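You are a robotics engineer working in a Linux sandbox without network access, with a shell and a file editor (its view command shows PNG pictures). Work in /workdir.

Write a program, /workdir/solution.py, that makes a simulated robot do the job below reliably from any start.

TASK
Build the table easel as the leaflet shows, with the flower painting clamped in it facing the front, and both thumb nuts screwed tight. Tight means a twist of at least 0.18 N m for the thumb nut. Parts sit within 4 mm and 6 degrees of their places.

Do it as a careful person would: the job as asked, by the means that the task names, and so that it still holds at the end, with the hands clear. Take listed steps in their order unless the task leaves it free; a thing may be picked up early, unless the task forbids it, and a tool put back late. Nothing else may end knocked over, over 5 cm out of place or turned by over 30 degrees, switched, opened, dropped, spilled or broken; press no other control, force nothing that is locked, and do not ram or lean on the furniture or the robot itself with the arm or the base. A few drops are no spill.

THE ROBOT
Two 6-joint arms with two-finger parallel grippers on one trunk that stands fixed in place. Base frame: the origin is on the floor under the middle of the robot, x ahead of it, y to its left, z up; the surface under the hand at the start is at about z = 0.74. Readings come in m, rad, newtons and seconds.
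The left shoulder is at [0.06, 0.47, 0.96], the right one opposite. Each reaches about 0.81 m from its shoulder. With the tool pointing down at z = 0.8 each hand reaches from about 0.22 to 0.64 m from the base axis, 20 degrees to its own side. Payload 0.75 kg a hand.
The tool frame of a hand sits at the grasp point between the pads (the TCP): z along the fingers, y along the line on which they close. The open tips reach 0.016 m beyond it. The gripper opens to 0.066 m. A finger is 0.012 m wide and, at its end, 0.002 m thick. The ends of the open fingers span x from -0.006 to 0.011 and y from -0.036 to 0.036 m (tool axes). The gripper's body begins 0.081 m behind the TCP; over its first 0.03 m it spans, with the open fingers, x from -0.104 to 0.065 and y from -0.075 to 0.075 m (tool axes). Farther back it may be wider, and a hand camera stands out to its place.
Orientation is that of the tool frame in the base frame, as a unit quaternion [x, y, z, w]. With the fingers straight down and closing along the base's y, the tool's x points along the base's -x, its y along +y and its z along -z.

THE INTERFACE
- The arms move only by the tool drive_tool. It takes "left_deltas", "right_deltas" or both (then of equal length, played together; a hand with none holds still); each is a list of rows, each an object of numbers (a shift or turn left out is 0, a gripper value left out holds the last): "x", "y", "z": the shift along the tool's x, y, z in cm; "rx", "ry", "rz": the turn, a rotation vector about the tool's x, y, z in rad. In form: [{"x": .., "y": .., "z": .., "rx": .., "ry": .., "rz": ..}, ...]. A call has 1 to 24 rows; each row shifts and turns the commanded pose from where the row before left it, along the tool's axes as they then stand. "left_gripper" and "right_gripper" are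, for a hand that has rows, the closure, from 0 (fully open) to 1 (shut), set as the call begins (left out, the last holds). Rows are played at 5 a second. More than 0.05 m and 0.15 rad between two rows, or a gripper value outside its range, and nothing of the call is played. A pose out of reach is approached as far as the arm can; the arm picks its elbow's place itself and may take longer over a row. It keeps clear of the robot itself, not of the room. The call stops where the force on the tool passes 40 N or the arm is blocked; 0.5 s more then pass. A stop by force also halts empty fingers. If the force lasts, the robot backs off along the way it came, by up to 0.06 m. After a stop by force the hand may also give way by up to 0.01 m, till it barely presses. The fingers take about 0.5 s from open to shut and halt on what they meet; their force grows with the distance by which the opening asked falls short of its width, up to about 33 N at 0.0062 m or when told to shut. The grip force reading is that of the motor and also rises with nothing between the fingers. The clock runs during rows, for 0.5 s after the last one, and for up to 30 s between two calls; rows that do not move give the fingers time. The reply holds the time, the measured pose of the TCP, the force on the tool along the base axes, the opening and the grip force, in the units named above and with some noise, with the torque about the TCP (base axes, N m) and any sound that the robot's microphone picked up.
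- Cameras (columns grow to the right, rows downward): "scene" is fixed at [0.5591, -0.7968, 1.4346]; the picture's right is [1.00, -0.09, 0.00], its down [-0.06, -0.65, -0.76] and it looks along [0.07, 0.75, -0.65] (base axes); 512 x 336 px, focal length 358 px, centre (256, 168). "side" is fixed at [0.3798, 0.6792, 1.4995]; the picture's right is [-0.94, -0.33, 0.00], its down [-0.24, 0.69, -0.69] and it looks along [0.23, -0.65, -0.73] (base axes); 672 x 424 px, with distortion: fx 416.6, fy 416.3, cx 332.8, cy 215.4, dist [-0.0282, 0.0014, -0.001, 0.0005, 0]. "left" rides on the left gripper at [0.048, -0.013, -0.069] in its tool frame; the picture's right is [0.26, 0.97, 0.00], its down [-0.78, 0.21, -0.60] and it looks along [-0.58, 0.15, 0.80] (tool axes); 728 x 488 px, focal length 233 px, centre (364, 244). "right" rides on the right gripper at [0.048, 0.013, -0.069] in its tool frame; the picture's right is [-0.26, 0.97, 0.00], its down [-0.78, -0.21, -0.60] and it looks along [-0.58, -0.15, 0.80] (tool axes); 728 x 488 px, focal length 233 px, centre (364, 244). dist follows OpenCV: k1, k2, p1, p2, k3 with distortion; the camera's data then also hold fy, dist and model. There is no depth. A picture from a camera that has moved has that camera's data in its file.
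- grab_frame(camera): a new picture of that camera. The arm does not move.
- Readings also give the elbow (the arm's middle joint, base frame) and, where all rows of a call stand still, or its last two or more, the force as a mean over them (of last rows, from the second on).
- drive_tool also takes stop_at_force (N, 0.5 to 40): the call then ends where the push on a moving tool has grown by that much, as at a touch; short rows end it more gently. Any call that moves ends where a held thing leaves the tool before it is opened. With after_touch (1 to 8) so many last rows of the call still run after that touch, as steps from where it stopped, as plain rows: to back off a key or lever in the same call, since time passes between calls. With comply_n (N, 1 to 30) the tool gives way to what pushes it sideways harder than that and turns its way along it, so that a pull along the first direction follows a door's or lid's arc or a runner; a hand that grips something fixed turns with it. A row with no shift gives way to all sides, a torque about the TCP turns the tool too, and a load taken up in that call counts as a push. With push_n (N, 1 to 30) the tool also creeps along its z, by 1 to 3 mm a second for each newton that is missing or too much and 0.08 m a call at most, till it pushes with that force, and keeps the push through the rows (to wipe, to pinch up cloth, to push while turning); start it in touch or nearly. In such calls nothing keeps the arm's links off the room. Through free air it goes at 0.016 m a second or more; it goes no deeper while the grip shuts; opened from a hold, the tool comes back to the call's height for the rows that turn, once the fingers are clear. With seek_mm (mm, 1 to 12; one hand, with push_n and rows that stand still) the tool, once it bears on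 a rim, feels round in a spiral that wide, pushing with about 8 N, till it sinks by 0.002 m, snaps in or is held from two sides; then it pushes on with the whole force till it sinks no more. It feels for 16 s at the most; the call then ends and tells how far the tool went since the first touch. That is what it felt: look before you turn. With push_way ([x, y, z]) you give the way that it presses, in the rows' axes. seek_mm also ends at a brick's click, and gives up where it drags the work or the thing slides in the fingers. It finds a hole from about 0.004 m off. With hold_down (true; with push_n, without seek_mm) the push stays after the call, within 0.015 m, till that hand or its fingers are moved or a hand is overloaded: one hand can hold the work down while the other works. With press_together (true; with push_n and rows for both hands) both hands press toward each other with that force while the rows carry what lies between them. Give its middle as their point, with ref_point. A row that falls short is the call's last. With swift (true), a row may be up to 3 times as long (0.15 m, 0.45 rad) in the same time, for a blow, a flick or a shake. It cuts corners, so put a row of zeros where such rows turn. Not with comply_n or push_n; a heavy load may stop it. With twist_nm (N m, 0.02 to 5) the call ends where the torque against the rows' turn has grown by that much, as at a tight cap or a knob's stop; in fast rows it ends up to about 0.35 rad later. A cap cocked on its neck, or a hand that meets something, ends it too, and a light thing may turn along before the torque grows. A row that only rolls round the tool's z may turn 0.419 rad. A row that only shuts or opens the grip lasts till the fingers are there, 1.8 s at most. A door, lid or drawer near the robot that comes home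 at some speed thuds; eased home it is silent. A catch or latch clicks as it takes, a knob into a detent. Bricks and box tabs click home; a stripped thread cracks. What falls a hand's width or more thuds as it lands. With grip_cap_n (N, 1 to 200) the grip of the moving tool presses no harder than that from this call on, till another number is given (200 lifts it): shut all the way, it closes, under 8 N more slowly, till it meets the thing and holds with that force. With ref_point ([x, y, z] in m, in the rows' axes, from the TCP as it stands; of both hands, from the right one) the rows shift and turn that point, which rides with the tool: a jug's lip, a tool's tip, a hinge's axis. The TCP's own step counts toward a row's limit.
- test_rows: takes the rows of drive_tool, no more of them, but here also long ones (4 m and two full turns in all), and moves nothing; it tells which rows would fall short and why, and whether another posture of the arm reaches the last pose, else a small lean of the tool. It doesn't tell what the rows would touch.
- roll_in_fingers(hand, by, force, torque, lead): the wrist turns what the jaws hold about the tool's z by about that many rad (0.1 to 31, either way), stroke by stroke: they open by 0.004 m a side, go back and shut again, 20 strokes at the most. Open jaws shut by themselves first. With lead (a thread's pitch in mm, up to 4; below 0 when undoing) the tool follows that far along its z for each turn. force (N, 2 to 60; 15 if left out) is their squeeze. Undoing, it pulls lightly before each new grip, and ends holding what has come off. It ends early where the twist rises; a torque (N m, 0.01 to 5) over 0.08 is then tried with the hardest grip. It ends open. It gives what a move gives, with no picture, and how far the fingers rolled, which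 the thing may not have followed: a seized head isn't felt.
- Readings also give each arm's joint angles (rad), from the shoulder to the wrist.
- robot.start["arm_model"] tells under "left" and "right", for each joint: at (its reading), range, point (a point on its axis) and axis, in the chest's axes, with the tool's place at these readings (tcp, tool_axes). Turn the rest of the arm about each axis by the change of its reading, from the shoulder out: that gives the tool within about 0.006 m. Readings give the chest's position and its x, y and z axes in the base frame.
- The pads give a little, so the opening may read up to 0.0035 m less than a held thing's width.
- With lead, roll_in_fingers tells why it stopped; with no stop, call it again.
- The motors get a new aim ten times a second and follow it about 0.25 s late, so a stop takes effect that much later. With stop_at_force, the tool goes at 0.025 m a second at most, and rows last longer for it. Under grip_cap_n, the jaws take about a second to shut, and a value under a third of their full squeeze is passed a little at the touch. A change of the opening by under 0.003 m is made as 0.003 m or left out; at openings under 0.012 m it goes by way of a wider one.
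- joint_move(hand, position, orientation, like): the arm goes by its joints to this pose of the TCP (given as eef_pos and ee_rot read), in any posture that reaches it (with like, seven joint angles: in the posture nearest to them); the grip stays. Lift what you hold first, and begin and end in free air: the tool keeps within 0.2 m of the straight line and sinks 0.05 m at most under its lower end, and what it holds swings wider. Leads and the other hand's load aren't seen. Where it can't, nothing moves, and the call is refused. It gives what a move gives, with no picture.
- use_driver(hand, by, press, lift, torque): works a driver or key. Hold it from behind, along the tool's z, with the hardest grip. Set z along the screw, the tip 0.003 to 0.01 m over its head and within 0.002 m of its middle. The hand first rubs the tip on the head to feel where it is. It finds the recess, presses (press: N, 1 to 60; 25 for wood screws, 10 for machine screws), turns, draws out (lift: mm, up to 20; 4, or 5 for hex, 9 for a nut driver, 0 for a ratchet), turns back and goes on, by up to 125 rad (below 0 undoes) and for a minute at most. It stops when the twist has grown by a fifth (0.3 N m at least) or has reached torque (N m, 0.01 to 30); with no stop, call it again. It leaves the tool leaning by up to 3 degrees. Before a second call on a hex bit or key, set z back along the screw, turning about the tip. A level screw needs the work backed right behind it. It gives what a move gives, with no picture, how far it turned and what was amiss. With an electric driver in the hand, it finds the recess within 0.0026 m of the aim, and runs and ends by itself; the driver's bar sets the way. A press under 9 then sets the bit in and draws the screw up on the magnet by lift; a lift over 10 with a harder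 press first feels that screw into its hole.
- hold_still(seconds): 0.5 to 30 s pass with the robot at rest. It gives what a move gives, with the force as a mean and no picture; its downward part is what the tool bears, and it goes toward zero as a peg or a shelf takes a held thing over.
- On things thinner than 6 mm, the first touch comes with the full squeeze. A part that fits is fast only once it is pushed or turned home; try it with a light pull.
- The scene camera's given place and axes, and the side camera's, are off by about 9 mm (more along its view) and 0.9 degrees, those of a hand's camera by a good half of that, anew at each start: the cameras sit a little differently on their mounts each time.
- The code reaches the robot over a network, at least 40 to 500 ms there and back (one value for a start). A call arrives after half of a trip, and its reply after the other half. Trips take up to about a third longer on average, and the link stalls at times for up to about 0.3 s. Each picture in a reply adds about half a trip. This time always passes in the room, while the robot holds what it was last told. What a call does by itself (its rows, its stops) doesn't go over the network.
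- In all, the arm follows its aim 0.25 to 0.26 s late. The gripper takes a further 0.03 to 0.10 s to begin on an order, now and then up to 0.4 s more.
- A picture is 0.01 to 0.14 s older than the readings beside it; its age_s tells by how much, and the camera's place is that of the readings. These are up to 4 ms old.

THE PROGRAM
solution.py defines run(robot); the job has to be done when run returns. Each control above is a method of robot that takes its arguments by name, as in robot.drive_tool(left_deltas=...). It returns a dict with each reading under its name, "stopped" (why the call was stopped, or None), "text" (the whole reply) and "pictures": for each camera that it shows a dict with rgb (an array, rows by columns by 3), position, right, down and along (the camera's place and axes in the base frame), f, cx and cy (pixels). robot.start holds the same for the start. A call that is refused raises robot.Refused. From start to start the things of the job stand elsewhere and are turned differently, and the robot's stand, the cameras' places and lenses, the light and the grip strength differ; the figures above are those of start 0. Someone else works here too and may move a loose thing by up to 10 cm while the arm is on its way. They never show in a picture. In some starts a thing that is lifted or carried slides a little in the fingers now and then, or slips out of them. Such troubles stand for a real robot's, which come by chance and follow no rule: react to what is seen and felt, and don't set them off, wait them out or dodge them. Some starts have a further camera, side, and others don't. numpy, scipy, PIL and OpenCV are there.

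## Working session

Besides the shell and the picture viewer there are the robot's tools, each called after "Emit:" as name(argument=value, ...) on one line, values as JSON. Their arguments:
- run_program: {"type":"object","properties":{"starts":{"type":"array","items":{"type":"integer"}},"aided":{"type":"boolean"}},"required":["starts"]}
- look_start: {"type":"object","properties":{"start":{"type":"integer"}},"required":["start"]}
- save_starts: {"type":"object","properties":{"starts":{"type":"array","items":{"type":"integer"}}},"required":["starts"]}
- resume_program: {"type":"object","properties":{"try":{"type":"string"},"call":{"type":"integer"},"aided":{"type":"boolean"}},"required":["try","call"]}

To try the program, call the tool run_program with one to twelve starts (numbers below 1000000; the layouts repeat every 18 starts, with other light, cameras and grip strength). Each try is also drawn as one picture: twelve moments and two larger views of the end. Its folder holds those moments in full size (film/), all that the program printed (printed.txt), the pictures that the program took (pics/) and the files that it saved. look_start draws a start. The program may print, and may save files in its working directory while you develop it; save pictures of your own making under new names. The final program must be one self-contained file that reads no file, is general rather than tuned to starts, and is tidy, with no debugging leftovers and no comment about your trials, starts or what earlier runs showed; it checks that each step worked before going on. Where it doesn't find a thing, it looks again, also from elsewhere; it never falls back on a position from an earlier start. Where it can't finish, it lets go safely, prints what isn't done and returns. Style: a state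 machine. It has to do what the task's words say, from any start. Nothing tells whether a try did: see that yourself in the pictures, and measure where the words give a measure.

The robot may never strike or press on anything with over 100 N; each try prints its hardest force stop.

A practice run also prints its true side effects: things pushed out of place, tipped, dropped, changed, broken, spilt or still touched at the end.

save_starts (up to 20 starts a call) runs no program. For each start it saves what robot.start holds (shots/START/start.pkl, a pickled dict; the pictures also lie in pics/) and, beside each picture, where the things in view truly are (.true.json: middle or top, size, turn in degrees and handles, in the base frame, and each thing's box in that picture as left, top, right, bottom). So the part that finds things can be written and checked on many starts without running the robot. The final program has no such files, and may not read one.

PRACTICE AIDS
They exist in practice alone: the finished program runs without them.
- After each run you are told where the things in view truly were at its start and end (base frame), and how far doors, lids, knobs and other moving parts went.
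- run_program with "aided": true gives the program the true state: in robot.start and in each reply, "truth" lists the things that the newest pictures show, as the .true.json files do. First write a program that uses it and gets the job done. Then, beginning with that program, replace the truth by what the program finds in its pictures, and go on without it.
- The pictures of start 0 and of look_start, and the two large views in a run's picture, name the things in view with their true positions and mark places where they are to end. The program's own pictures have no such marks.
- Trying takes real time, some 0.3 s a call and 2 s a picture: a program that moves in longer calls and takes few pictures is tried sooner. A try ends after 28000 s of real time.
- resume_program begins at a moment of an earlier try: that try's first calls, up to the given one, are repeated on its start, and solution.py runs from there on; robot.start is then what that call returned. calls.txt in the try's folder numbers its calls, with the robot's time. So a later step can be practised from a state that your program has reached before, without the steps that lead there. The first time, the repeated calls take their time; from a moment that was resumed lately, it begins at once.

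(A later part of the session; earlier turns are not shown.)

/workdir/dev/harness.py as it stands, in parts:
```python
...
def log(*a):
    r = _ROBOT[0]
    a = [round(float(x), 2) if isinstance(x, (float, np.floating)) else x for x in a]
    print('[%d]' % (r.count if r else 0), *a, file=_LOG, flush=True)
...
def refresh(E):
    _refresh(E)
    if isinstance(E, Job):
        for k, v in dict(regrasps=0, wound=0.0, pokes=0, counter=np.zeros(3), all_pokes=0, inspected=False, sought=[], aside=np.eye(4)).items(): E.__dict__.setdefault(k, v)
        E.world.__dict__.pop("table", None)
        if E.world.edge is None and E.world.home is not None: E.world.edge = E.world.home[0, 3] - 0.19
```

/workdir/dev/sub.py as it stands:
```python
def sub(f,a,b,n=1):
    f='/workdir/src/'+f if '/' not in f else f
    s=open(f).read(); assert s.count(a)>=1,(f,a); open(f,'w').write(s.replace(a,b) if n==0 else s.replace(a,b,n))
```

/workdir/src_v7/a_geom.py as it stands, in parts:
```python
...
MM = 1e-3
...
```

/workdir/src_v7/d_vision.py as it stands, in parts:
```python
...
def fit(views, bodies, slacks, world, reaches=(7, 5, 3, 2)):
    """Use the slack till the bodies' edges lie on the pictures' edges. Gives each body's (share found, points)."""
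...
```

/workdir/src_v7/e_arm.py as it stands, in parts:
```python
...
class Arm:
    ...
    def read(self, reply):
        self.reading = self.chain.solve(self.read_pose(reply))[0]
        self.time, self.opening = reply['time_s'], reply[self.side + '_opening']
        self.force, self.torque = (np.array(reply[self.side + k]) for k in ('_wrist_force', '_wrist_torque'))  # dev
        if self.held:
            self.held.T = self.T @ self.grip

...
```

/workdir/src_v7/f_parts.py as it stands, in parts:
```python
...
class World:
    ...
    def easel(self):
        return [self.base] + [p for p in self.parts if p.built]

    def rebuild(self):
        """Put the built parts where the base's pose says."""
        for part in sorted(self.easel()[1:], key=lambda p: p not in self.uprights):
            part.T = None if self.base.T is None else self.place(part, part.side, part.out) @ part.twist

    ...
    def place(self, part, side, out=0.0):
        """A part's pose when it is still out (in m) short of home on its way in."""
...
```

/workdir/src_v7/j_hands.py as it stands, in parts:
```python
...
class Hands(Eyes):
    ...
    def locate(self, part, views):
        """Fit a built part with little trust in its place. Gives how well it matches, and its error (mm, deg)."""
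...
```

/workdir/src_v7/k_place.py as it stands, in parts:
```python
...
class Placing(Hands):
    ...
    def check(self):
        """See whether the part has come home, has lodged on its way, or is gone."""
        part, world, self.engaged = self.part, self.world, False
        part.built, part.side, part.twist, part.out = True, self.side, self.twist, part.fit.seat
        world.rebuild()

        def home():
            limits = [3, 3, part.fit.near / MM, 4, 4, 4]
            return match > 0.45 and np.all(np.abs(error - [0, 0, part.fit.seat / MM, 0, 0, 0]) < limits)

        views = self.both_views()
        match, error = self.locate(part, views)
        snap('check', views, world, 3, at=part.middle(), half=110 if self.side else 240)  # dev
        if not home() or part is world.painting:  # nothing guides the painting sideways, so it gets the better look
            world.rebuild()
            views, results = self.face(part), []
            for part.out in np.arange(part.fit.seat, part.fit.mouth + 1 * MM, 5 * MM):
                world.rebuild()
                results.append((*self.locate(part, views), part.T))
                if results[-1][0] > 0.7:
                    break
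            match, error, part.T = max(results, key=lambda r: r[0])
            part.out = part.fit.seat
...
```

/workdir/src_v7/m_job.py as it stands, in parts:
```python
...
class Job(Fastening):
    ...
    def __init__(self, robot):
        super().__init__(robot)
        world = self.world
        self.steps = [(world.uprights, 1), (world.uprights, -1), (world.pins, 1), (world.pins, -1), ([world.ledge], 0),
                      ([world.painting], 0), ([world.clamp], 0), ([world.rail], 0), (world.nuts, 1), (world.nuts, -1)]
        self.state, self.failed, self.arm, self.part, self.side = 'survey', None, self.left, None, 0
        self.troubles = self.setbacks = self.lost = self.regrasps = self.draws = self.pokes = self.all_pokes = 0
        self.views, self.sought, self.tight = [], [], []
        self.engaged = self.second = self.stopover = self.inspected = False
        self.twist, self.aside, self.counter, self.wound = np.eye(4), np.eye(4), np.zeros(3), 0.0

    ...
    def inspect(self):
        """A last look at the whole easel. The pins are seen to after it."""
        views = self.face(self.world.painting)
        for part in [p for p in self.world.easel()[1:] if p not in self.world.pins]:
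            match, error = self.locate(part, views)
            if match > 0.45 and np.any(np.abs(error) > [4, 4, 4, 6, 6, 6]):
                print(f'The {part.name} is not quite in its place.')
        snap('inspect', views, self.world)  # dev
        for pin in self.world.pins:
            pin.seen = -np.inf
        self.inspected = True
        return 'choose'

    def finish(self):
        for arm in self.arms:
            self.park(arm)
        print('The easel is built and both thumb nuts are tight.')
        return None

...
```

```bash
cd /workdir && cat src/j_hands.py src/l_fasten.py
```

```text
# ---------------------------------------------------------------- taking and placing

class Hands(Eyes):
    """Grasps parts and brings them home, with the other hand's camera as a second eye."""

    def reach(self, arm, part, grasp, doubt):
        """Bring the open hand round a part, looking on the way."""
        out = way_out(arm, part.T @ grasp.T, gape(grasp))[0]
        arm.set_jaws(gape(grasp))
        arm.travel(arm.chain.solve(shifted(part.T @ grasp.T, out))[0])
        for share, sigma in ((0.5, (3, 3, 1.2, 1, 1, doubt)), (0.0, (1.5, 1.5, 0.8, 0.7, 0.7, 1))):
            before = part.middle()  # dev
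            view = arm.view()
            match = confirm(part, view, self.world, sigma)
            log('reach', part.name, round(match, 2), (part.middle() - before) / MM, gap(shifted(part.T @ grasp.T, out * (1 if share else 0.5)), arm.T) / UNITS)  # dev
            snap('reach', [view], self.world, 2, at=part.T @ grasp.T @ [*PADS, 1], half=150)  # dev
            if match < 0.4:
                raise Trouble(f'the {part.name} is no longer where it was')
            goal = shifted(part.T @ grasp.T, out * share)
            arm.slide(goal, 6 * MM)
            arm.settle(goal, (1.5, 1.5) if share else (1.2, 0.8, 1.0, 1.5, 1.5, 1.5))
        log('at grasp', gap(goal, arm.T) / UNITS)  # dev

    def shut(self, arm, part, grasp, **options):
        arm.set_jaws(0, 6, **options)
        log('shut', arm.opening / MM, self.robot.last[arm.side + '_grip_force'])  # dev
        if not -5 * MM < arm.opening - grasp.width < (4 + abs(grasp.lean) / 2) * MM:
            raise Trouble(f'the fingers shut to {arm.opening / MM:.0f} mm on the {part.name}')
        arm.hold(part)

    def in_fingers(self, arm, doubt=1.0):
        """The slack of a held part: the fingers centre it between them, but it may slide and swing there."""
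        pads, part = arm.T @ pose(PADS), arm.held
        spot = apply(inv(part.T), pads[:3, 3])
        if len(part.alike) > 2:
            across, middle = unit(part.T[:3, :3].T @ pads[:3, 1] * [1, 1, 0]), np.zeros(3)
        else:
            across, middle = self.grasp.seated[:3, 1], apply(self.grasp.seated, PADS)
        centred = pose(spot + across * ((middle - spot) @ across), part.T[:3, :3].T @ pads[:3, :3])
        centred[:3, :3] = rot(np.cross(centred[:3, 1], across)) @ centred[:3, :3]
        return Slack([part], (doubt, 0.3, doubt, 1.2, 2 * doubt, 1.0), pads, pads @ inv(centred))

    def find_in_fingers(self, arm, views):
        """Fit the held part where it was, and where a wide search puts it; keep the clearly better of the two."""
        part, known, results = arm.held, self.world.known(), []
        margin = 0.04 if len(views) > 1 and not self.side else 0.12
        for doubt, enough in ((1, 1 - 2 * margin), (4, 0.5), (10, 0)):
            if doubt > 1:
                part.T = results[0][1]
                hunt(views, self.in_fingers(arm, doubt), known)
            share, _ = fit(views, [part], [self.in_fingers(arm, 1)] + jitter(views, 1), known)[part]
            results.append((share - margin * len(results), part.T))
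            if max(r[0] for r in results) > enough:
                break
        before = arm.grip  # dev
        share, part.T = max(results, key=lambda r: r[0])
        arm.hold(part)
        log('hold', [round(float(r[0]), 2) for r in results], _, mm(pose(-PADS) @ arm.grip @ inv(before) @ pose(PADS)))  # dev
        return share

    def firm(self, arm):
        """Whether the finger tips still bear well within the held part's outline."""
        shape, tips = arm.held.shape, np.array([apply(T, PADS) for T in (inv(arm.grip), self.grasp.seated)])
        now, meant = np.minimum(tips - shape.low, shape.high - tips)[:, np.abs(arm.grip[1, :3]) < 0.8].min(1)
        return now > 0.3 * meant

    def let_go(self, arm, part, extra=8 * MM):
        arm.hold(None)
        arm.set_jaws(min(arm.opening + extra, FULL_OPENING), grip_cap_n=NO_CAP)
        out = way_out(arm, arm.T, arm.opening, [part])[0]
        arm.slide(shifted(arm.T, Z * 30 * MM if out is None else out), 5 * MM)

    def watch(self, arm, views, doubt=1.0, unsure=None):
        """Fit the easel and the held part in pictures, this hand's first. Gives the share of each one's edges found."""
        part, world, results = arm.held, self.world, []
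        things = world.easel() + [part] * bool(part)
        before = [thing.T for thing in things + views]
        for wide in (False, True):
            if wide:
                put(things + views, before)
                hunt(views, world.easel_slacks(3)[0], world.known())
            slacks = world.easel_slacks(doubt, unsure) + [Slack([v], (2, 0.4)) for v in views[1:]]
            slacks += [self.in_fingers(arm, doubt)] if part else []
            shares = fit(views, things, slacks, world.known(), (7, 5, 3, 2, 2))
            results.append((overall({p: shares[p] for p in world.easel()}) - 0.1 * wide, shares,
                            [thing.T for thing in things + views]))
            if results[0][0] > 0.5:
                break
        if wide:  # dev
            log('  wide', [round(float(r[0]), 2) for r in results])  # dev
        _, shares, poses = max(results, key=lambda r: r[0])
        put(things + views, poses)
        if part:
            wanted = 0.45 * (len(part.alike) <= 2) if doubt <= 1 else 0.6 if self.side else 0.9
            if shares[part][0] < wanted:
                shares[part] = self.find_in_fingers(arm, views), shares[part][1]
        arm.hold(part)
        return shares

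    def locate(self, part, views):
        """Fit a built part with little trust in its place. Gives how well it matches, and its error (mm, deg)."""
        share, _ = self.watch(views[0].arm, views, 1.0, part)[part]
        error = gap(inv(self.world.place(part, part.side, part.out)) @ part.T @ inv(part.twist), np.eye(4))
        error[2] += part.out
        match = share * min(1, 0.3 + filled(part, views, self.world))
        log('locate', part.name, part.side, match, _, error / UNITS)  # dev
        return match, error / UNITS * [1, 1, 1, 1, 1, len(part.alike) <= 2]

    def second_eye(self, arm, point, axis):
        """Take the other hand's camera to see a point from across this hand's line of sight."""
        other = arm.other
        sight = unit((arm.T @ arm.mount)[:3, 3] - point)
        home = unit((other.chain.shoulder - point) * [1, 1, 0])
        across = unit(np.cross(axis, sight))
        across *= np.sign(across @ home)
        toward = unit(across + 0.7 * home + 0.5 * axis + 0.25 * Z)
        points = point + 4 * MM * np.array([[0, 0, 0], across, -across, axis, 3 * axis])
        return any(self.look(other, points, distance, toward, spread, but=[arm.held], floor=TABLE_Z + 0.07)
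                   for distance, spread in ((0.13, 0.6), (0.18, 0.7), (0.26, 0.8)))


# ---------------------------------------------------------------- states: nuts and pins

TWIST = 0.3  # N m at which a stroke stops; a nut is tight from 0.18 on
PITCH = 1 * MM
PIN_REST = 300  # seconds after which the pins, which creep out under the ledge, are looked at again


class Fastening(Placing):
    def best_stroke(self, nut):
        holds = [g.T for g in grasps(nut) if g.cost == 0 and g.T[1, 1] > 0 and -0.8 < g.T[2, 2] < -0.3]
        strokes = [(sweep(arm, nut, hold), arm) for arm in self.arms for hold in holds]
        stroke, arm = max(strokes, key=lambda s: min(len(s[0]), 19) - 4 * abs(s[0][0][2, 2] + 0.65)
                          + 2 * self.troubles * self.dice.random())
        spare = max(len(stroke) - 17, 0) // 2
        return stroke[spare:len(stroke) - spare], arm

    def grip_nut(self):
        """Bring an open hand round the nut, at the start of its longest stroke."""
        nut = self.part
        nut.twist = np.eye(4)
        self.world.rebuild()
        self.stroke, self.arm = self.best_stroke(nut)
        arm, tools = self.arm, nut.T @ self.stroke
        log('stroke', arm.side, len(tools), np.arccos(-tools[0, 2, 2]) / DEG)  # dev
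        out = way_out(arm, tools[0], 42 * MM, [nut])[0]
        if len(tools) < 3 or out is None:
            raise Trouble('no hand can turn the thumb nut')
        self.park(arm.other)
        arm.set_jaws(42 * MM)
        arm.travel(arm.chain.solve(shifted(tools[0], out))[0])
        arm.claim = list(arm.chain.solve(tools[::2])[0])
        self.second = self.second_eye(arm, nut.T[:3, 3] - 2 * MM * Z, 0.3 * Z)
        arm.claim = []
        for share in (0.4, 0.0):
            self.see_nut()
            arm.slide(shifted(nut.T @ self.stroke[0], out * share), 6 * MM)
        self.strokes = self.stops = 0
        return 'turn_nut'

    def see_nut(self):
        nut, views = self.part, self.both_views()
        match, error = self.locate(nut, views)
        snap('nut', views, self.world, 3, at=nut.middle(), half=110)  # dev
        if match < 0.25:
            raise Trouble('the thumb nut does not show on its stud')
        nut.out = float(np.clip(error[2] * MM, 0, nut.fit.mouth))

    def turn_nut(self):
        """One stroke: shut, turn clockwise, open and go back. A nut that is down and stops two strokes is tight."""
        arm, nut = self.arm, self.part
        frame = pose(nut.T[:3, 3], self.world.place(nut, nut.side)[:3, :3])
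        arm.settle(frame @ self.stroke[0], (1.0, 2), frame, 3)
        before, fine = arm.T, nut.out < 1.5 * MM
        angles = np.arange(1, (len(self.stroke) - 1) * (1 + fine) + 1) * NOTCH / (1 + fine)
        tools = np.array([frame @ pose(-Z * MM) @ turn(Z, -angle) @ self.stroke[0] for angle in angles])
        arm.asked = 0
        stopped = not arm.follow(arm.chain.solve(tools)[0], False, ease=False, wait=3, twist_nm=TWIST)
        turned, span = -gap(arm.T, before)[3:] @ frame[:3, 2], arm.opening
        torque = arm.torque[2]  # dev
        twisted = stopped and 'torque' in arm.halt
        arm.asked = 42 * MM
        back = [frame @ turn(Z, -angle) @ self.stroke[0] for angle in np.linspace(turned, 0, int(turned / NOTCH) + 2)]
        arm.follow(arm.chain.solve(np.array(back[1:]))[0], wait=3)
        nut.out = max(nut.out - PITCH * turned / (2 * np.pi), 0)
        self.strokes, self.stops, self.wound = self.strokes + 1, (self.stops + 1) * twisted, self.wound + angles[-1]
        log('turn', self.strokes, turned / DEG, span / MM, torque, nut.out / MM, twisted, round(arm.time))  # dev
        if abs(span - 27 * MM) > 4 * MM or stopped and not twisted:
            raise Trouble(f'a stroke on the thumb nut failed: {arm.halt or "the fingers missed it"}')
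        if twisted or self.strokes % 3 == 1:
            self.see_nut()
        if self.stops > 1 and nut.out < 2 * MM:
            self.tight.append(nut)
            self.troubles, self.wound, nut.out = 0, 0.0, 0.0
        elif self.stops > 3 or self.wound > 24 * np.pi:
            self.wound = 0.0
            raise Trouble(f'the thumb nut does not come down; it is {nut.out / MM:.1f} mm high')
        elif not self.pins_due(1.3):
            return 'turn_nut'
        self.let_go(arm, nut)
        self.park(arm.other)
        self.park(arm)
        return 'choose'

    def pins_due(self, patience=1.0):
        return [pin for pin in self.world.pins if pin.built and self.left.time - pin.seen > PIN_REST * patience]

    def side_view(self, pin):
        """A view of a pin from the front and one side, under the ledge."""
        frame = self.world.upright_at(pin.side)
        points = apply(frame, np.array([(-x, 0, 64) for x in (9, 15, 21, 27)]) * MM)
        own, other = self.arms[::pin.side * (-1) ** self.troubles]
        for self.arm, distance in ((own, 0.13), (own, 0.17), (other, 0.15), (own, 0.23), (other, 0.23)):
            toward = frame[:3, :3] @ [-0.8, 1 if self.arm is self.left else -1, 0.1]
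            self.park(self.arm.other)
            view = self.look(self.arm, points, distance, toward, 2 * distance + 0.05 * self.troubles, but=[pin],
                             floor=TABLE_Z + 0.05)
            if view:
                return view
        raise Trouble('no camera gets a view of the stop pin')

    def see_pin(self):
        """See how far a pin stands out."""
        pin, world, view = self.part, self.world, self.side_view(self.part)
        arm = self.arm
        if self.sight_easel(view) < 0.35:  # much of it lies in the ledge's shadow
            raise Trouble('the easel is not where it was')
        match, pin.out = standing_out(pin, view, world)
        log('pin', pin.side, arm.side, match, pin.out / MM, (apply(inv(world.upright_at(pin.side)), view.T[:3, 3]) - [0, 0, 0.067]) * 100, self.true_out(pin))  # dev
        snap('pin', [view], world, 4, at=pin.middle(), half=70)  # dev
        if match < 0.35:
            raise Trouble('the stop pin does not show in its hole')
        if pin.out > ((0.6 if self.inspected else 1.2) + 0.5 * self.pokes) * MM:
            if self.pokes < 5 and self.all_pokes < 24:
                return 'press_pin'
            print(f'A stop pin still stands {pin.out / MM:.0f} mm out.')
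        pin.seen, self.pokes, self.troubles = arm.time, 0, 0
        self.park(arm)
        return 'choose'

    def best_poke(self, pin):
        frame, (poses, faults), best = self.world.upright_at(pin.side), pokes(), (np.inf, None, None)
        tools = np.stack([frame @ pose(-X * out * MM) @ poses for out in (0, 8, 16, 26)], axis=1)
        for arm in self.arms:
            askew = 1 - unit((frame[:3, 3] - arm.chain.shoulder) * [1, 1, 0]) @ frame[:3, 0]
            chance = 0.5 * (self.troubles + self.pokes) * (self.dice.random(len(poses)) + self.dice.random())
            costs = awkwardness(arm, tools) + faults + 3 * askew + chance
            for k in np.argsort(costs):
                if costs[k] < best[0]:
                    room = arm.clearance(arm.chain.solve(tools[k])[0], 0, [pin], False, False, 9 * MM).min()
                    best = min(best, (costs[k] + cramp(room + 1 * MM), arm, poses[k]), key=lambda b: b[0])
        return best

    def press_pin(self):
        """Press a pin home with the tips of the shut fingers, stirring a little so that it does not jam."""
        pin, world = self.part, self.world
        cost, arm, poke = self.best_poke(pin)
        log('poke', pin.side, arm and arm.side, cost, poke is not None and poke[:3, :3].T.ravel())  # dev
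        if cost == np.inf:
            raise Trouble('no finger can reach the stop pin')
        self.pokes, self.all_pokes = self.pokes + 1, self.all_pokes + 1
        self.arm, clear = arm, max(pin.out / MM + 6, 12)

        def tool(out, y=0.0, z=0.0):
            return world.upright_at(pin.side) @ pose(np.array([-out, y, z]) * MM) @ poke

        def tip():
            return (apply(inv(world.upright_at(pin.side)) @ arm.T @ inv(poke), HEAD) - HEAD) / MM

        self.park(arm.other)
        self.park(arm)
        arm.set_jaws(0)
        arm.travel(arm.chain.solve(tool(26))[0])
        for out in (26, clear + 2):
            arm.settle(tool(out), (2, 2))
            self.watch(arm, [arm.view()])
        for out in np.linspace(clear - 2, pin.out / MM - 1.5, 5):
            arm.follow([arm.chain.solve(tool(out))[0]], out > pin.out / MM + 2, ease=False)
            log('  poke', out, tip())  # dev
        push = 0.0
        for k in range(10):
            before = tip()
            if before[0] > 2 or abs(before[1]) > 5:
                break
            push = min(push + 1.5, 7)
            q = arm.chain.solve(tool(-before[0] - 1.5 - push / 3, 0, before[2] / 2 + 1 + (-1) ** k))[0]
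            arm.follow([arm.bearing(q, push * world.upright_at(pin.side)[:3, 0])], False, ease=False)
            log('  stir', push, tip())  # dev
            push -= 1.5 * (tip()[0] - before[0] > 1) + 1.5 * (tip()[1] * np.sign(arm.chain.shoulder[1]) > 2)
        arm.slide(tool(26), 6 * MM)
        self.park(arm)
        return 'see_pin'

    def true_out(self, pin):  # dev
        T = self.robot.truth  # dev
        T = (T['things'] if isinstance(T, dict) else T) or []  # dev
        b = [x for x in T if x['name'] == 'easel base']  # dev
        D = [(np.array(x['centre']) - b[0]['centre']) @ about(2, (b[0]['yaw'] + 90) * DEG) / MM for x in T if b and x['name'] == 'stop pin']  # dev
        return [round(float(-d[0] - 1), 1) for d in D if d[1] * pin.side > 0], b and (b[0]['centre'][:2], b[0]['yaw'])  # dev
```

```bash
cd /workdir && cat src/g_search.py
```

```text
# ---------------------------------------------------------------- finding things

CELL = 2.5 * MM
AREA = np.stack(np.meshgrid(np.arange(0.25, 0.85, CELL), np.arange(-0.65, 0.65, CELL), indexing='ij'), axis=-1)


def likeness(colours, material):
    """From 0 to 1: how much each colour looks like a material."""
    r, g, b = np.moveaxis(colours + 1, -1, 0)
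    light, warm, red = (r + g + b) / 3, (r - b) / (r + b), (r - g) / (r + g)
    grey = ramp(np.abs(warm), 0.15, 0.08) * ramp(np.abs(red), 0.12, 0.06)
    brown = ramp(warm, 0.08, 0.16) * ramp(red, 0.3, 0.24) * ramp(red, 0.0, 0.04)
    if material == WOOD:
        return brown * ramp(light, 62, 85)
    if material == BOARD:
        return brown * (0.6 + 0.4 * ramp(light, 110, 80))
    if material == RED:
        return ramp(red, 0.25, 0.38)
    if material == KNOB:
        return grey * ramp(light, 110, 78)
    return ramp(warm, 0.2, 0.13) * ramp(light, 125, 150)


def cover(view, solids, grow=3):
    """A mask of the pixels that (pose, solid) pairs take up."""
    mask = np.zeros(view.rgb.shape[:2], np.uint8)
    for T, solid in solids:
        pixels, depth = view.project(apply(T, solid.corners))
        if depth.min() > 0:
            cv2.fillConvexPoly(mask, cv2.convexHull(np.clip(pixels, -2e4, 2e4).round().astype(np.int32)), 1)
    return cv2.dilate(mask, np.ones((grow, grow), np.uint8)) > 0


def visible(view, points, bodies, slack=1 * MM):
    """Which points are in a view with no body or gripper in front of them."""
    pixels, depth = view.project(points)
    sight = points - view.T[:3, 3]
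    far = cast(bodies + view.grippers(), view.T[:3, 3], unit(sight))[0]
    return (depth > 0.03) & view.inside(pixels, 8) & (far > np.linalg.norm(sight, axis=1) - slack)


def plan_view(views, material, z, bodies):
    """Over the table at height z: above 0 where the views agree on a material, as far as no known body hides it."""
    total, count = np.zeros(AREA.shape[:2]), np.zeros(AREA.shape[:2])
    for view in views:
        free = ~cover(view, [(b.T, s) for b in bodies + view.grippers() for s in b.shape.solids
                             if material == BOARD or s.material != BOARD])
        vote = free * (2.3 * likeness(view.colours(), material) - 1.3)
        pixels, depth = view.project(np.dstack([AREA, np.full(AREA.shape[:2], z)]))
        weight = view.inside(pixels) * (depth > 0.03) / (0.02 + depth ** 2)
        seen = sample(np.dstack([vote, 0.15 + 0.85 * free]).astype(np.float32), pixels)
        total, count = total + weight * seen[..., 0], count + weight * seen[..., 1]
    return np.clip(total / (count + 1), -1, 1).astype(np.float32)


def footprint(half, yaw, rim):
    """For the cells about a turned rectangle's middle, how far each lies beyond its sides."""
    steps = np.arange(-int(norm(half + rim) / CELL), int(norm(half + rim) / CELL) + 1) * CELL
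    return np.abs(np.stack(np.meshgrid(steps, steps, indexing='ij'), axis=-1) @ about(2, yaw)[:2, :2]) - half


def around(points, margin):
    """A mask of the table's cells within a margin of some points' hull."""
    a = np.arange(12) * np.pi / 6
    walls = ConvexHull(np.vstack(np.atleast_2d(points)[:, None, :2] + margin * np.c_[np.cos(a), np.sin(a)])).equations
    return (AREA @ walls[:, :2].T + walls[:, 2]).max(-1) < 0


def guesses(part, rest, views, world, area):
    """Groups of poses (xy, turn) in which the part's footprint fills a patch of its colour, the likeliest first."""
    own = np.vstack([apply(rest, s.corners) for s in part.shape.solids if s.material == part.material])
    lowest, half = apply(rest, part.shape.corners)[:, 2].min(), np.ptp(own, axis=0)[:2] / 2
    offset = (apply(rest, (part.shape.low + part.shape.high) / 2) - (own.min(0) + own.max(0)) / 2)[:2]
    height = 6 * MM + max((own[:, 2].min() + 2 * own[:, 2].max()) / 3, own[:, 2].max() - 10 * MM) - lowest
    heights = [8 * MM] if part.material == BOARD else [height, height / 2] if height > 60 * MM else [height]
    others, small = [p for p in world.known() if p is not part], half.max() < 20 * MM
    plan = np.min([plan_view(views, part.material, TABLE_Z + h, others) for h in heights], axis=0)
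    if small:  # it may lie on the bare table and not on a board
        plan = np.maximum(plan, plan_view(views, part.material, TABLE_Z + height - 7 * MM, others))
    if small and part.origin is not None:  # it may have fallen onto the base's plate
        others[0] = Body('beam', BEAM, world.base.T)
        on_plate = plan_view(views, part.material, TABLE_Z + height + 14 * MM, others)
        plan = np.where(around(world.base.corners(), 1 * MM), on_plate, plan)
    rim = np.clip(0.6 * half.min(), 5 * MM, 12 * MM)
    yaws = [0] if small else np.arange(0, np.pi, 4 * DEG)
    scores = []
    for yaw in yaws:
        out = footprint(half, yaw, rim)
        inside, ring = out.max(-1) <= 0, (out.max(-1) > CELL) & (out.max(-1) < rim + CELL)
        ends = ring & (out[..., half.argmax()] > CELL)
        full, beyond = (cv2.filter2D(plan, -1, kernel.astype(np.float32), borderType=cv2.BORDER_CONSTANT) for kernel in
                        (inside / inside.sum(), 0.5 * ring / ring.sum() + 0.15 * ends / max(ends.sum(), 1)))
        scores.append(np.where(full > 0.05, full - beyond, -1))
    score, which = np.where(area, np.max(scores, axis=0), -1), np.argmax(scores, axis=0)
    turns = np.arange(part.halves) * np.pi if not small else np.arange(1 if abs(rest[2, 2]) > 0.9 else 8) * np.pi / 4
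    places = []
    for _ in range(5 if len(turns) > 2 else 8):
        cell = np.unravel_index(score.argmax(), score.shape)
        if score[cell] < 0.25:
            break
        places.append([(AREA[cell] + about(2, yaw)[:2, :2] @ offset, about(2, yaw) @ rest[:3, :3])
                       for yaw in yaws[which[cell]] + np.array(turns)])
        score[np.linalg.norm(AREA - AREA[cell], axis=-1) < max(25 * MM, 0.3 * half.max())] = -1
    return places


def jitter(views, exact=0):
    """The slack that the arms' readings leave to the cameras; the first few views are taken as exact."""
    return [Slack([view], (0.6, 0.12)) for view in views[exact:]]


def refit(part, views, world, sigma, wide=False, exact=0):
    """Fit one part, within sigma along and about the room's axes. Gives the share of its edges that was found."""
    poses, bodies = [v.T for v in views], world.known()
    if wide:
        hunt(views, Slack([part], sigma, pose(part.middle())), bodies)
    share, _ = fit(views, [part], [Slack([part], sigma, pose(part.middle()))] + jitter(views, exact), bodies)[part]
    put(views, poses)
    return share


def filled(part, views, world):
    """How much the part's faces, where they should show, have its colour."""
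    values = []
    for view in views:
        own = np.vstack([s.corners for s in part.shape.solids if s.material == part.material])
        mix = np.random.default_rng(0).dirichlet(np.full(len(own), 1.5 / len(own)), 150)
        pixels, depth = view.project(apply(part.T, mix @ own * 0.85 + own.mean(0) * 0.15))
        pixels, bodies = pixels[view.inside(pixels) & (depth > 0.02)], world.known() + view.grippers()
        _, _, material, which = cast(bodies, view.T[:3, 3], view.rays(pixels))
        pixels = pixels[(which == bodies.index(part)) & (material == part.material)].round().astype(int)
        values.extend(likeness(view.rgb[pixels[:, 1], pixels[:, 0]] * view.gain, part.material))
    return np.sum(values) / (len(values) + 3)


def confirm(part, view, world, sigma):
    """Fit a part near where it is believed to be, and say from 0 to 1 how sure it is to be there.

    Where its edges do not show but its colour does, it is left as it was.
    """
    before = part.T
    results = [(0.5 * ramp(filled(part, [view], world), 0.1, 0.35) * (part.material == KNOB), before)]
    for wide in (False, True):
        if max(r[0] for r in results) < 0.8:
            part.T = before
            share = refit(part, [view], world, sigma, wide, 1) * min(1, 0.6 + filled(part, [view], world))
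            results.append(((share - 0.05 * wide) * (norm(gap(part.T, before)[:3]) < 12 * MM), part.T))
    log('  confirm', [round(float(r[0]), 2) for r in results])  # dev
    match, part.T = max(results, key=lambda r: r[0])
    return match


def spilt(part, views, world):
    """From 0 to 1: how far the patch of colour that the part lies in reaches beyond it and its like."""
    values = []
    for view in views:
        own = cover(view, [(part.T, s) for s in part.shape.solids], 1)
        known = cover(view, [(b.T, s) for b in world.known() for s in b.shape.solids if s.material == part.material], 7)
        patches = cv2.connectedComponents((likeness(view.colours(), part.material) > 0.5).astype(np.uint8))[1]
        beyond = np.isin(patches, patches[own & (patches > 0)]) & ~known
        values.append(min(beyond.sum() / (own.sum() + 1), 1))
    return np.mean(values)


def bored(upright, height, views, world):
    """How much darker the upright's faces are so many mm above its foot than just beside that, from 0 to 1."""
    values = []
    for view in views:
        face = 7.1 * np.sign(apply(inv(upright.T), view.T[:3, 3])[0])
        points = apply(upright.T, np.array([(face, 0, height + z) for z in (-11, 11, *range(-4, 5))]) * MM)
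        if visible(view, points, world.known()).all():
            light = sample(view.image, view.project(points)[0][None])[0, :, 0]
            values.append(1 - light[2:].min() / (light[:2].min() + 1))
    return max(values, default=0.0)


def holed(nut, height, views, world):
    """Whether the nut's face so many mm above its foot has a hole in it; None if the views do not show that face."""
    circle = np.exp(1j * np.arange(8) * np.pi / 4)
    spots = np.r_[8.5 * circle, 2.5 * circle, 0]
    points = apply(nut.T, np.c_[spots.real, spots.imag, np.full(len(spots), height)] * MM)
    values = []
    for view in views:
        facing = unit(view.T[:3, 3] - points[-1]) @ unit(points[-1] - nut.middle())
        if facing > 0.25 and visible(view, points, world.known(), 3 * MM).all():
            light = sample(view.image, view.project(points)[0][None])[0, :, 0]
            values.append(light[8:].min() / (np.percentile(light[:8], 25) + 1))
    log('  holed', height, np.round(values, 2).tolist())  # dev
    return bool(min(values) < 0.55) if values else None


def judge(part, views, world, sigma=(5, 5, 3, 3, 3, 4)):
    """Fit a part that is about in place in the nearest views. Gives from 0 to 1 how well it then matches them."""
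    close = list(islice((v for v in sorted(views, key=lambda v: norm(v.T[:3, 3] - part.middle()))
                         if shown(v, part, world) > 0.5), 3))
    if not close:
        return 0.0
    share = refit(part, close, world, sigma, wide=True) * min(1, 0.3 + filled(part, close, world))
    if part.material == RED and share > 0.3:
        share *= 1 - 0.7 * spilt(part, close, world)
    if part in world.nuts and share > 0.3:
        below, above = (holed(part, height, close, world) for height in (0, 17))
        if above or below is False:
            part.T = part.T @ pose(Z * 17 * MM) @ OVERTURNED
            share = refit(part, close, world, sigma) * min(1, 0.3 + filled(part, close, world))
        share += 0.15 * bool(below or above)
    if part in world.uprights:
        share *= 0.5 + 0.5 * ramp(bored(part, 67, close, world) - bored(part, 232 - 67, close, world), -0.3, 0.3)
    return 0.0 if part not in world.boards and world.overlaps(part) else share


def search(part, views, world, area, hint=None, least=0.45):
    """Look for a part in some views and set its pose, None if it is not there. Says whether it was found."""
    results = [(0.0, 0.0, None)]

    def weigh(odd, *sigma):
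        results.append((judge(part, views, world, *sigma) - odd, odd, part.T))
        results.sort(key=lambda r: -r[0])

    if hint is not None:
        part.T = hint
        weigh(-0.35 if part in world.boards else -0.05, (3, 3, 2, 2, 2, 2))
    for rest in part.rests:
        part.T = None
        for group in guesses(part, rest, views, world, area) if results[0][0] < 0.8 else ():
            for xy, R in group if results[0][0] < 0.88 else ():
                world.lay(part, xy, R)
                weigh(0.15 * (part in world.nuts and rest is not part.rests[0]))
    for worth, odd, part.T in results[:2] if results[0][0] < 0.88 else ():
        if part.T is not None and part not in world.boards:
            weigh(odd + 0.05, (4, 4, 3, 12, 12, 4))
    part.worth = results[0][0]  # dev
    part.hunches = [T[:3, 3] for worth, _, T in results if worth > 0.25]
    part.T = results[0][2] if results[0][0] > least else None
    return part.T is not None


def blind_spot(views, area, likely):
    """The place in an area of the table, near a likely point, that the views have shown least from nearby."""
    ground = np.dstack([AREA, np.full(area.shape, TABLE_Z + 0.02)])
    count = np.linalg.norm(AREA - likely[:2], axis=-1) / 0.15
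    for view in views:
        free = ~cover(view, [(b.T, s) for b in view.grippers() for s in b.shape.solids], 15)
        pixels, depth = view.project(ground)
        good = ramp(depth, 0.35, 0.2) * ramp(unit(view.T[:3, 3] - ground)[..., 2], 0.5, 0.85) * (depth > 0.03)
        count += good * view.inside(pixels, 30) * sample(free.astype(np.uint8), pixels)
    gaps = cv2.GaussianBlur(area * np.exp(-count), (0, 0), 0.03 / CELL) * area
    return ground[np.unravel_index(gaps.argmax(), gaps.shape)]


def painted(painting, face, views, world):
    """Whether the painting's front (-1) or back (1) bears a picture; None if the views do not show that face."""
    grid, colours = np.mgrid[-60:61:6, 25:100:5].reshape(2, -1).T, np.zeros((0, 3))
    points = apply(painting.T, np.c_[np.full(len(grid), 7.5 * face), grid] * MM)
    for view in views:
        facing = unit(points - view.T[:3, 3]) @ painting.T[:3, 0] * face < -0.25
        pixels = view.project(points[facing & visible(view, points, world.known())])[0].round().astype(int)
        colours = np.vstack([colours, view.rgb[pixels[:, 1], pixels[:, 0]] * view.gain])
    if len(colours) < 100:
        return None
    hues = colours / (colours.mean(1, keepdims=True) + 1)
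    log('painted', np.mean(np.linalg.norm(hues - np.median(hues, axis=0), axis=1) > 0.15))  # dev
    return bool(np.mean(np.linalg.norm(hues - np.median(hues, axis=0), axis=1) > 0.15) > 0.04)


def standing_out(pin, view, world):
    """Slide a built pin along its hole to where its head covers most red. Gives how red that is, and how far out."""
    outs, eye = np.arange(-1, 16.1, 0.25) * MM, view.T[:3, 3]
    poses = [world.place(pin, pin.side, out) for out in outs]
    rows, columns = np.nonzero(cover(view, [(T, PIN.solids[1]) for T in poses[::8]], 5))
    rays = view.rays(np.c_[columns, rows])
    r, g, _ = view.colours()[rows, columns].T + 1
    red = ramp((r - g) / (r + g), 0.3, 0.45)
    behind = cast([b for b in world.known() if b is not pin] + view.grippers(), eye, rays)[0]
    heads = []
    for T in poses:
        far, _, material = PIN.cast(apply(inv(T), eye), rays @ T[:3, :3])
        heads.append((far < behind) & (material == RED))
    best = np.argmax(heads @ (2 * red - 1))
    pin.T = poses[best]
    return heads[best] @ red / (heads[best].sum() + 10), max(outs[best], 0.0)


def shown(view, part, world):
    """The share of a part that is in a view and not hidden by other things."""
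    points = apply(part.T, part.shape.hull[::len(part.shape.hull) // 40 + 1])
    return np.mean(visible(view, points, [b for b in world.known() if b is not part], 8 * MM))


# ---------------------------------------------------------------- calibration

def white_balance(views):
    """Gains that turn the table, the commonest dull colour on it, into a middle grey."""
    points = AREA[60:200:3, 60:-60:3].reshape(-1, 2)
    points, colours = np.c_[points, np.full(len(points), TABLE_Z)], []
    for view in views:
        pixels, depth = view.project(points)
        pixels = pixels[view.inside(pixels) & (depth > 0.05)].round().astype(int)
        colours.extend(view.rgb[pixels[:, 1], pixels[:, 0]].astype(float) + 1)
    colours = np.array(colours)
    colours = colours[colours.mean(1) > 0.55 * np.percentile(colours.mean(1), 75)]
    warm = colours[:, 0] / colours[:, 2]
    return 120 / np.median(colours[warm <= np.percentile(warm, 50)], axis=0)


def fit_mount(arm, views):
    """The camera's pose on the hand and its spread, from the fingers, which stay dark in every picture."""
    view, aloft = copy(views[0]), pose(3 * Z)
    view.__dict__.pop('image', None)
    grey = np.max([v.colours().mean(2) for v in views], axis=0)
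    view.rgb, view.gain = np.dstack([np.minimum(grey, 135)] * 3), np.ones(3)
    view.T, view.riders, view.others = aloft @ arm.given_mount, [], []
    fingers = arm.gripper(aloft)[:2]
    slack = Slack(fingers, (6, 0.7), view.T)
    hunt([view], slack, fingers, blurs=(14, 8, 4, 2))
    shares = fit([view], fingers, [slack], fingers, (12, 8, 5, 3, 2))
    if min(share for share, _ in shares.values()) < 0.6:
        raise Trouble(f'the {arm.side} camera does not show its fingers clearly')
    return inv(fingers[0].T @ pose(Y * arm.opening / 2)) @ view.T, slack.spread


def calibrate(arms, mounts, sightings, base):
    """Joint offsets, camera mounts and the base's pose from sightings (view, camera in the base's frame, spread)."""
    rest = base.T

    def unpack(x):
        for k, arm in enumerate(arms):
            own = x[3 + 12 * k:15 + 12 * k]
            arm.offset, arm.mount = own[:6], mounts[arm][0] @ pose(own[6:9], rot(own[9:]))
        base.T = nudged(rest, np.array([x[0], x[1], 0, 0, 0, x[2]]))

    def weights(spread, floor):
        return np.linalg.inv(np.linalg.cholesky(spread + np.diag(np.repeat(floor, 3) * UNITS) ** 2))

    def errors(x):
        unpack(x)
        out = []
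        for k, arm in enumerate(arms):
            out += [arm.offset / (np.array([1.5, 0.5, 0.5, 2.5, 1.5, 1.5]) * DEG),
                    weights(mounts[arm][1], (0.1, 0.02)) @ x[9 + 12 * k:15 + 12 * k]]
        for view, seen, spread in sightings:
            T = view.arm.chain.tool(view.reading + view.arm.offset) @ view.arm.mount
            out.append(weights(spread, (0.5, 0.1)) @ gap(inv(base.T @ seen) @ T, np.eye(4)))
        return np.concatenate(out)

    start = np.r_[np.zeros(3), np.concatenate([np.r_[arm.offset, np.zeros(6)] for arm in arms])]
    result = least_squares(errors, start, loss='soft_l1', f_scale=2, x_scale=0.01)
    return np.linalg.norm(errors(result.x)[24:].reshape(-1, 6), axis=1)
```

```bash
cd /workdir && for d in runs/04[5-9]* runs/05[0689]* runs/060*; do grep -h "left the fingers" $d/printed.txt 2>/dev/null | sed "s|^|$(basename $d) |"; done | awk '{print}' ; echo; cat runs/04[5-9]*/printed.txt runs/05[0689]*/printed.txt runs/060*/printed.txt | sed 's/[0-9.]\+/N/g' | sort | uniq -c | sort -rn | head -40; ls -d runs/04[5-9]* runs/05[0689]* runs/060* | wc -l
```

```text
045_start14 take: the ledge has left the fingers
046_start1 carry: the stop pin has left the fingers
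048_start41 carry: the head rail has left the fingers
050_start104 enter: the ledge has left the fingers
050_start105 carry: the ledge has left the fingers
056_start114 carry: the stop pin has left the fingers
056_start122 carry: the upright has left the fingers
056_start125 take: the clamp has left the fingers
056_start125 carry: the thumb nut has left the fingers
056_start200 take: the head rail has left the fingers
056_start201 carry: the stop pin has left the fingers
056_start201 carry: the ledge has left the fingers
058_start310 set_down: the ledge has left the fingers
058_start314 carry: the head rail has left the fingers
059_start320 carry: the head rail has left the fingers
060_start330 take: the head rail has left the fingers
060_start335 take: the thumb nut has left the fingers
060_start340 take: the upright has left the fingers

     74 The easel is built and both thumb nuts are tightN
      7 recover: the base is not to be seen
      6 choose: no arm can bring the upright to its place
      6 check: the painting is not in its place
      4 take: the head rail is no longer where it was
      4 see_pin: the stop pin does not show in its hole
      3 take: the thumb nut is no longer where it was
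      3 take: the clamp is no longer where it was
      3 see_pin: the easel is not where it was
      3 insert: the ledge sticks N mm short of its place
      3 carry: the stop pin has left the fingers
      3 carry: the head rail has left the fingers
      3 align: the upright has slid to the very tips of the fingers
      3 Not done: place the ledge, place the painting, place the clamp, place the head rail, place the thumb nut, place the thumb nut, tighten a thumb nut, tighten a thumb nut
      2 take: the ledge is no longer where it was
      2 take: the head rail has left the fingers
      2 recover: the ledge does not come back out
      2 insert: the upright sticks N mm short of its place
      2 enter: the stop pin does not enter
      2 enter: the right arm cannot reach along a straight way
      2 check: the ledge is not in its place
      2 carry: the ledge has left the fingers
      2 align: the head rail has slid to the very tips of the fingers
      2 The ledge is nowhere to be foundN
      1 turn_nut: a stroke on the thumb nut failed: the fingers missed it
      1 take: the upright has slid to the very tips of the fingers
      1 take: the upright has left the fingers
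      1 take: the thumb nut has left the fingers
      1 take: the ledge has left the fingers
      1 take: the clamp has left the fingers
      1 set_down: the ledge has left the fingers
      1 recover: the easel is not where it was
      1 insert: the easel is not where it was
      1 insert: the clamp sticks N mm short of its place
      1 enter: the ledge has left the fingers
      1 check: the stop pin is not in its place
      1 carry: the upright has left the fingers
      1 carry: the thumb nut has left the fingers
      1 carry: the thumb nut cannot be brought home as it lies in the fingers
      1 carry: the stop pin cannot be brought home as it lies in the fingers
81
```

```bash
cd /workdir && cat > /tmp/e1.py <<'EOF'
exec(open('/workdir/dev/sub.py').read())
sub('m_job.py','''        for part in [p for p in self.world.easel()[1:] if p not in self.world.pins]:
            match, error = self.locate(part, views)
            if match > 0.45 and np.any(np.abs(error) > [4, 4, 4, 6, 6, 6]):
                print(f'The {part.name} is not quite in its place.')
''','''        for part in [p for p in self.world.easel()[1:] if p not in self.world.pins]:
            match, (x, y, high, *_) = self.locate(part, views)
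            if match > 0.45 and max(np.hypot(x, y), high) > 4:
                self.astray.append(part)
''')
sub('m_job.py','''        print('The easel is built and both thumb nuts are tight.')
''','''        astray = [part.name for part in self.astray + [pin for pin in self.world.pins if pin.out > 4 * MM]]
        if astray:
            print('Not done: out of place by more than 4 mm:', ', '.join(astray))
        else:
            print('The easel is built and both thumb nuts are tight.')
''')
sub('m_job.py',"self.views, self.sought, self.tight = [], [], []","self.views, self.sought, self.tight, self.astray = [], [], [], []")
sub('l_fasten.py','''        if pin.out > ((0.6 if self.inspected else 1.2) + 0.5 * self.pokes) * MM:
            if self.pokes < 5 and self.all_pokes < 24:
                return 'press_pin'
            print(f'A stop pin still stands {pin.out / MM:.0f} mm out.')
''','''        allowed = ((0.6 if self.inspected else 1.2) + 0.5 * self.pokes) * MM
        if pin.out > allowed and self.pokes < 5 and self.all_pokes < 24:
            return 'press_pin'
''')
EOF
python /tmp/e1.py && sed -i 's/inspected=False, sought=\[\]/inspected=False, astray=[], sought=[]/' dev/harness.py && dev/build.sh dev/main.py && grep -h "locate" $(ls -d runs/059* runs/060* | sed 's|$|/log.txt|') | head -0; python - <<'EOF'
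import glob,re,numpy as np
for d in sorted(glob.glob('/workdir/runs/05[89]*')+glob.glob('/workdir/runs/060*')):
    t=open(d+'/log.txt').read()
    if '== inspect' not in t: continue
    t=t[t.index('== inspect'):]
    for m in re.finditer(r'locate (.*?) (-?\d) ([\d.]+) (\d+) \[(.*?)\]',t):
        e=np.array(m.group(5).split(),float)
        if float(m.group(3))>0.45 and max(np.hypot(*e[:2]),e[2])>2: print(d[-12:],m.group(0))
EOF
```

```text
2834 solution.py
058_start311 locate painting 0 0.61 79 [-1.3 -2.7 -1.1  0.1 -1.3 -0.2]
058_start314 locate clamp 0 0.81 267 [-2.6  0.1  0.1 -0.   1.2  0.3]
058_start316 locate painting 0 0.83 96 [-1.3  2.1  0.1 -0.1 -0.7 -0.2]
058_start318 locate painting 0 0.7 70 [-0.4 -1.3  2.1  0.  -0.6  1.1]
059_start319 locate painting 0 0.84 90 [-1.5  2.7 -0.3 -0.1 -1.3 -0.1]
059_start326 locate clamp 0 0.83 249 [-2.2  0.7 -1.1  0.2  2.9  1. ]
059_start328 locate clamp 0 0.76 239 [-2.  -0.1  0.2  0.1  1.7  0.1]
060_start336 locate painting 0 0.71 76 [-0.6 -2.3  0.1  0.  -0.5 -0.3]
060_start336 locate clamp 0 0.72 257 [-2.3  0.1 -1.3  0.1  3.1  0.2]
060_start338 locate clamp 0 0.81 224 [-2.2  0.1 -0.4  0.2  2.5  0.1]
060_start340 locate clamp 0 0.84 237 [-2.1 -0.1 -0.8  0.1  2.5  0.6]
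```

```bash
cd /workdir && cat > /tmp/e2.py <<'EOF'
exec(open('/workdir/dev/sub.py').read())
sub('k_place.py','''        part.built, part.side, part.twist, part.out = True, self.side, self.twist, part.fit.seat
        world.rebuild()

        def home():
            limits = [3, 3, part.fit.near / MM, 4, 4, 4]
''','''        part.built, part.side, part.twist, part.out = True, self.side, self.twist, part.fit.seat
        world.rebuild()
        unguided = part is world.painting  # nothing centres it, so it gets a better look and less leeway

        def home():
            limits = [3, 2 if unguided and self.troubles < 3 else 3, part.fit.near / MM, 4, 4, 4]
''')
sub('k_place.py','''        if not home() or part is world.painting:  # nothing guides the painting sideways, so it gets the better look
''','''        if unguided or not home():
''')
EOF
python /tmp/e2.py && dev/build.sh dev/main.py
```

```text
2835 solution.py
```

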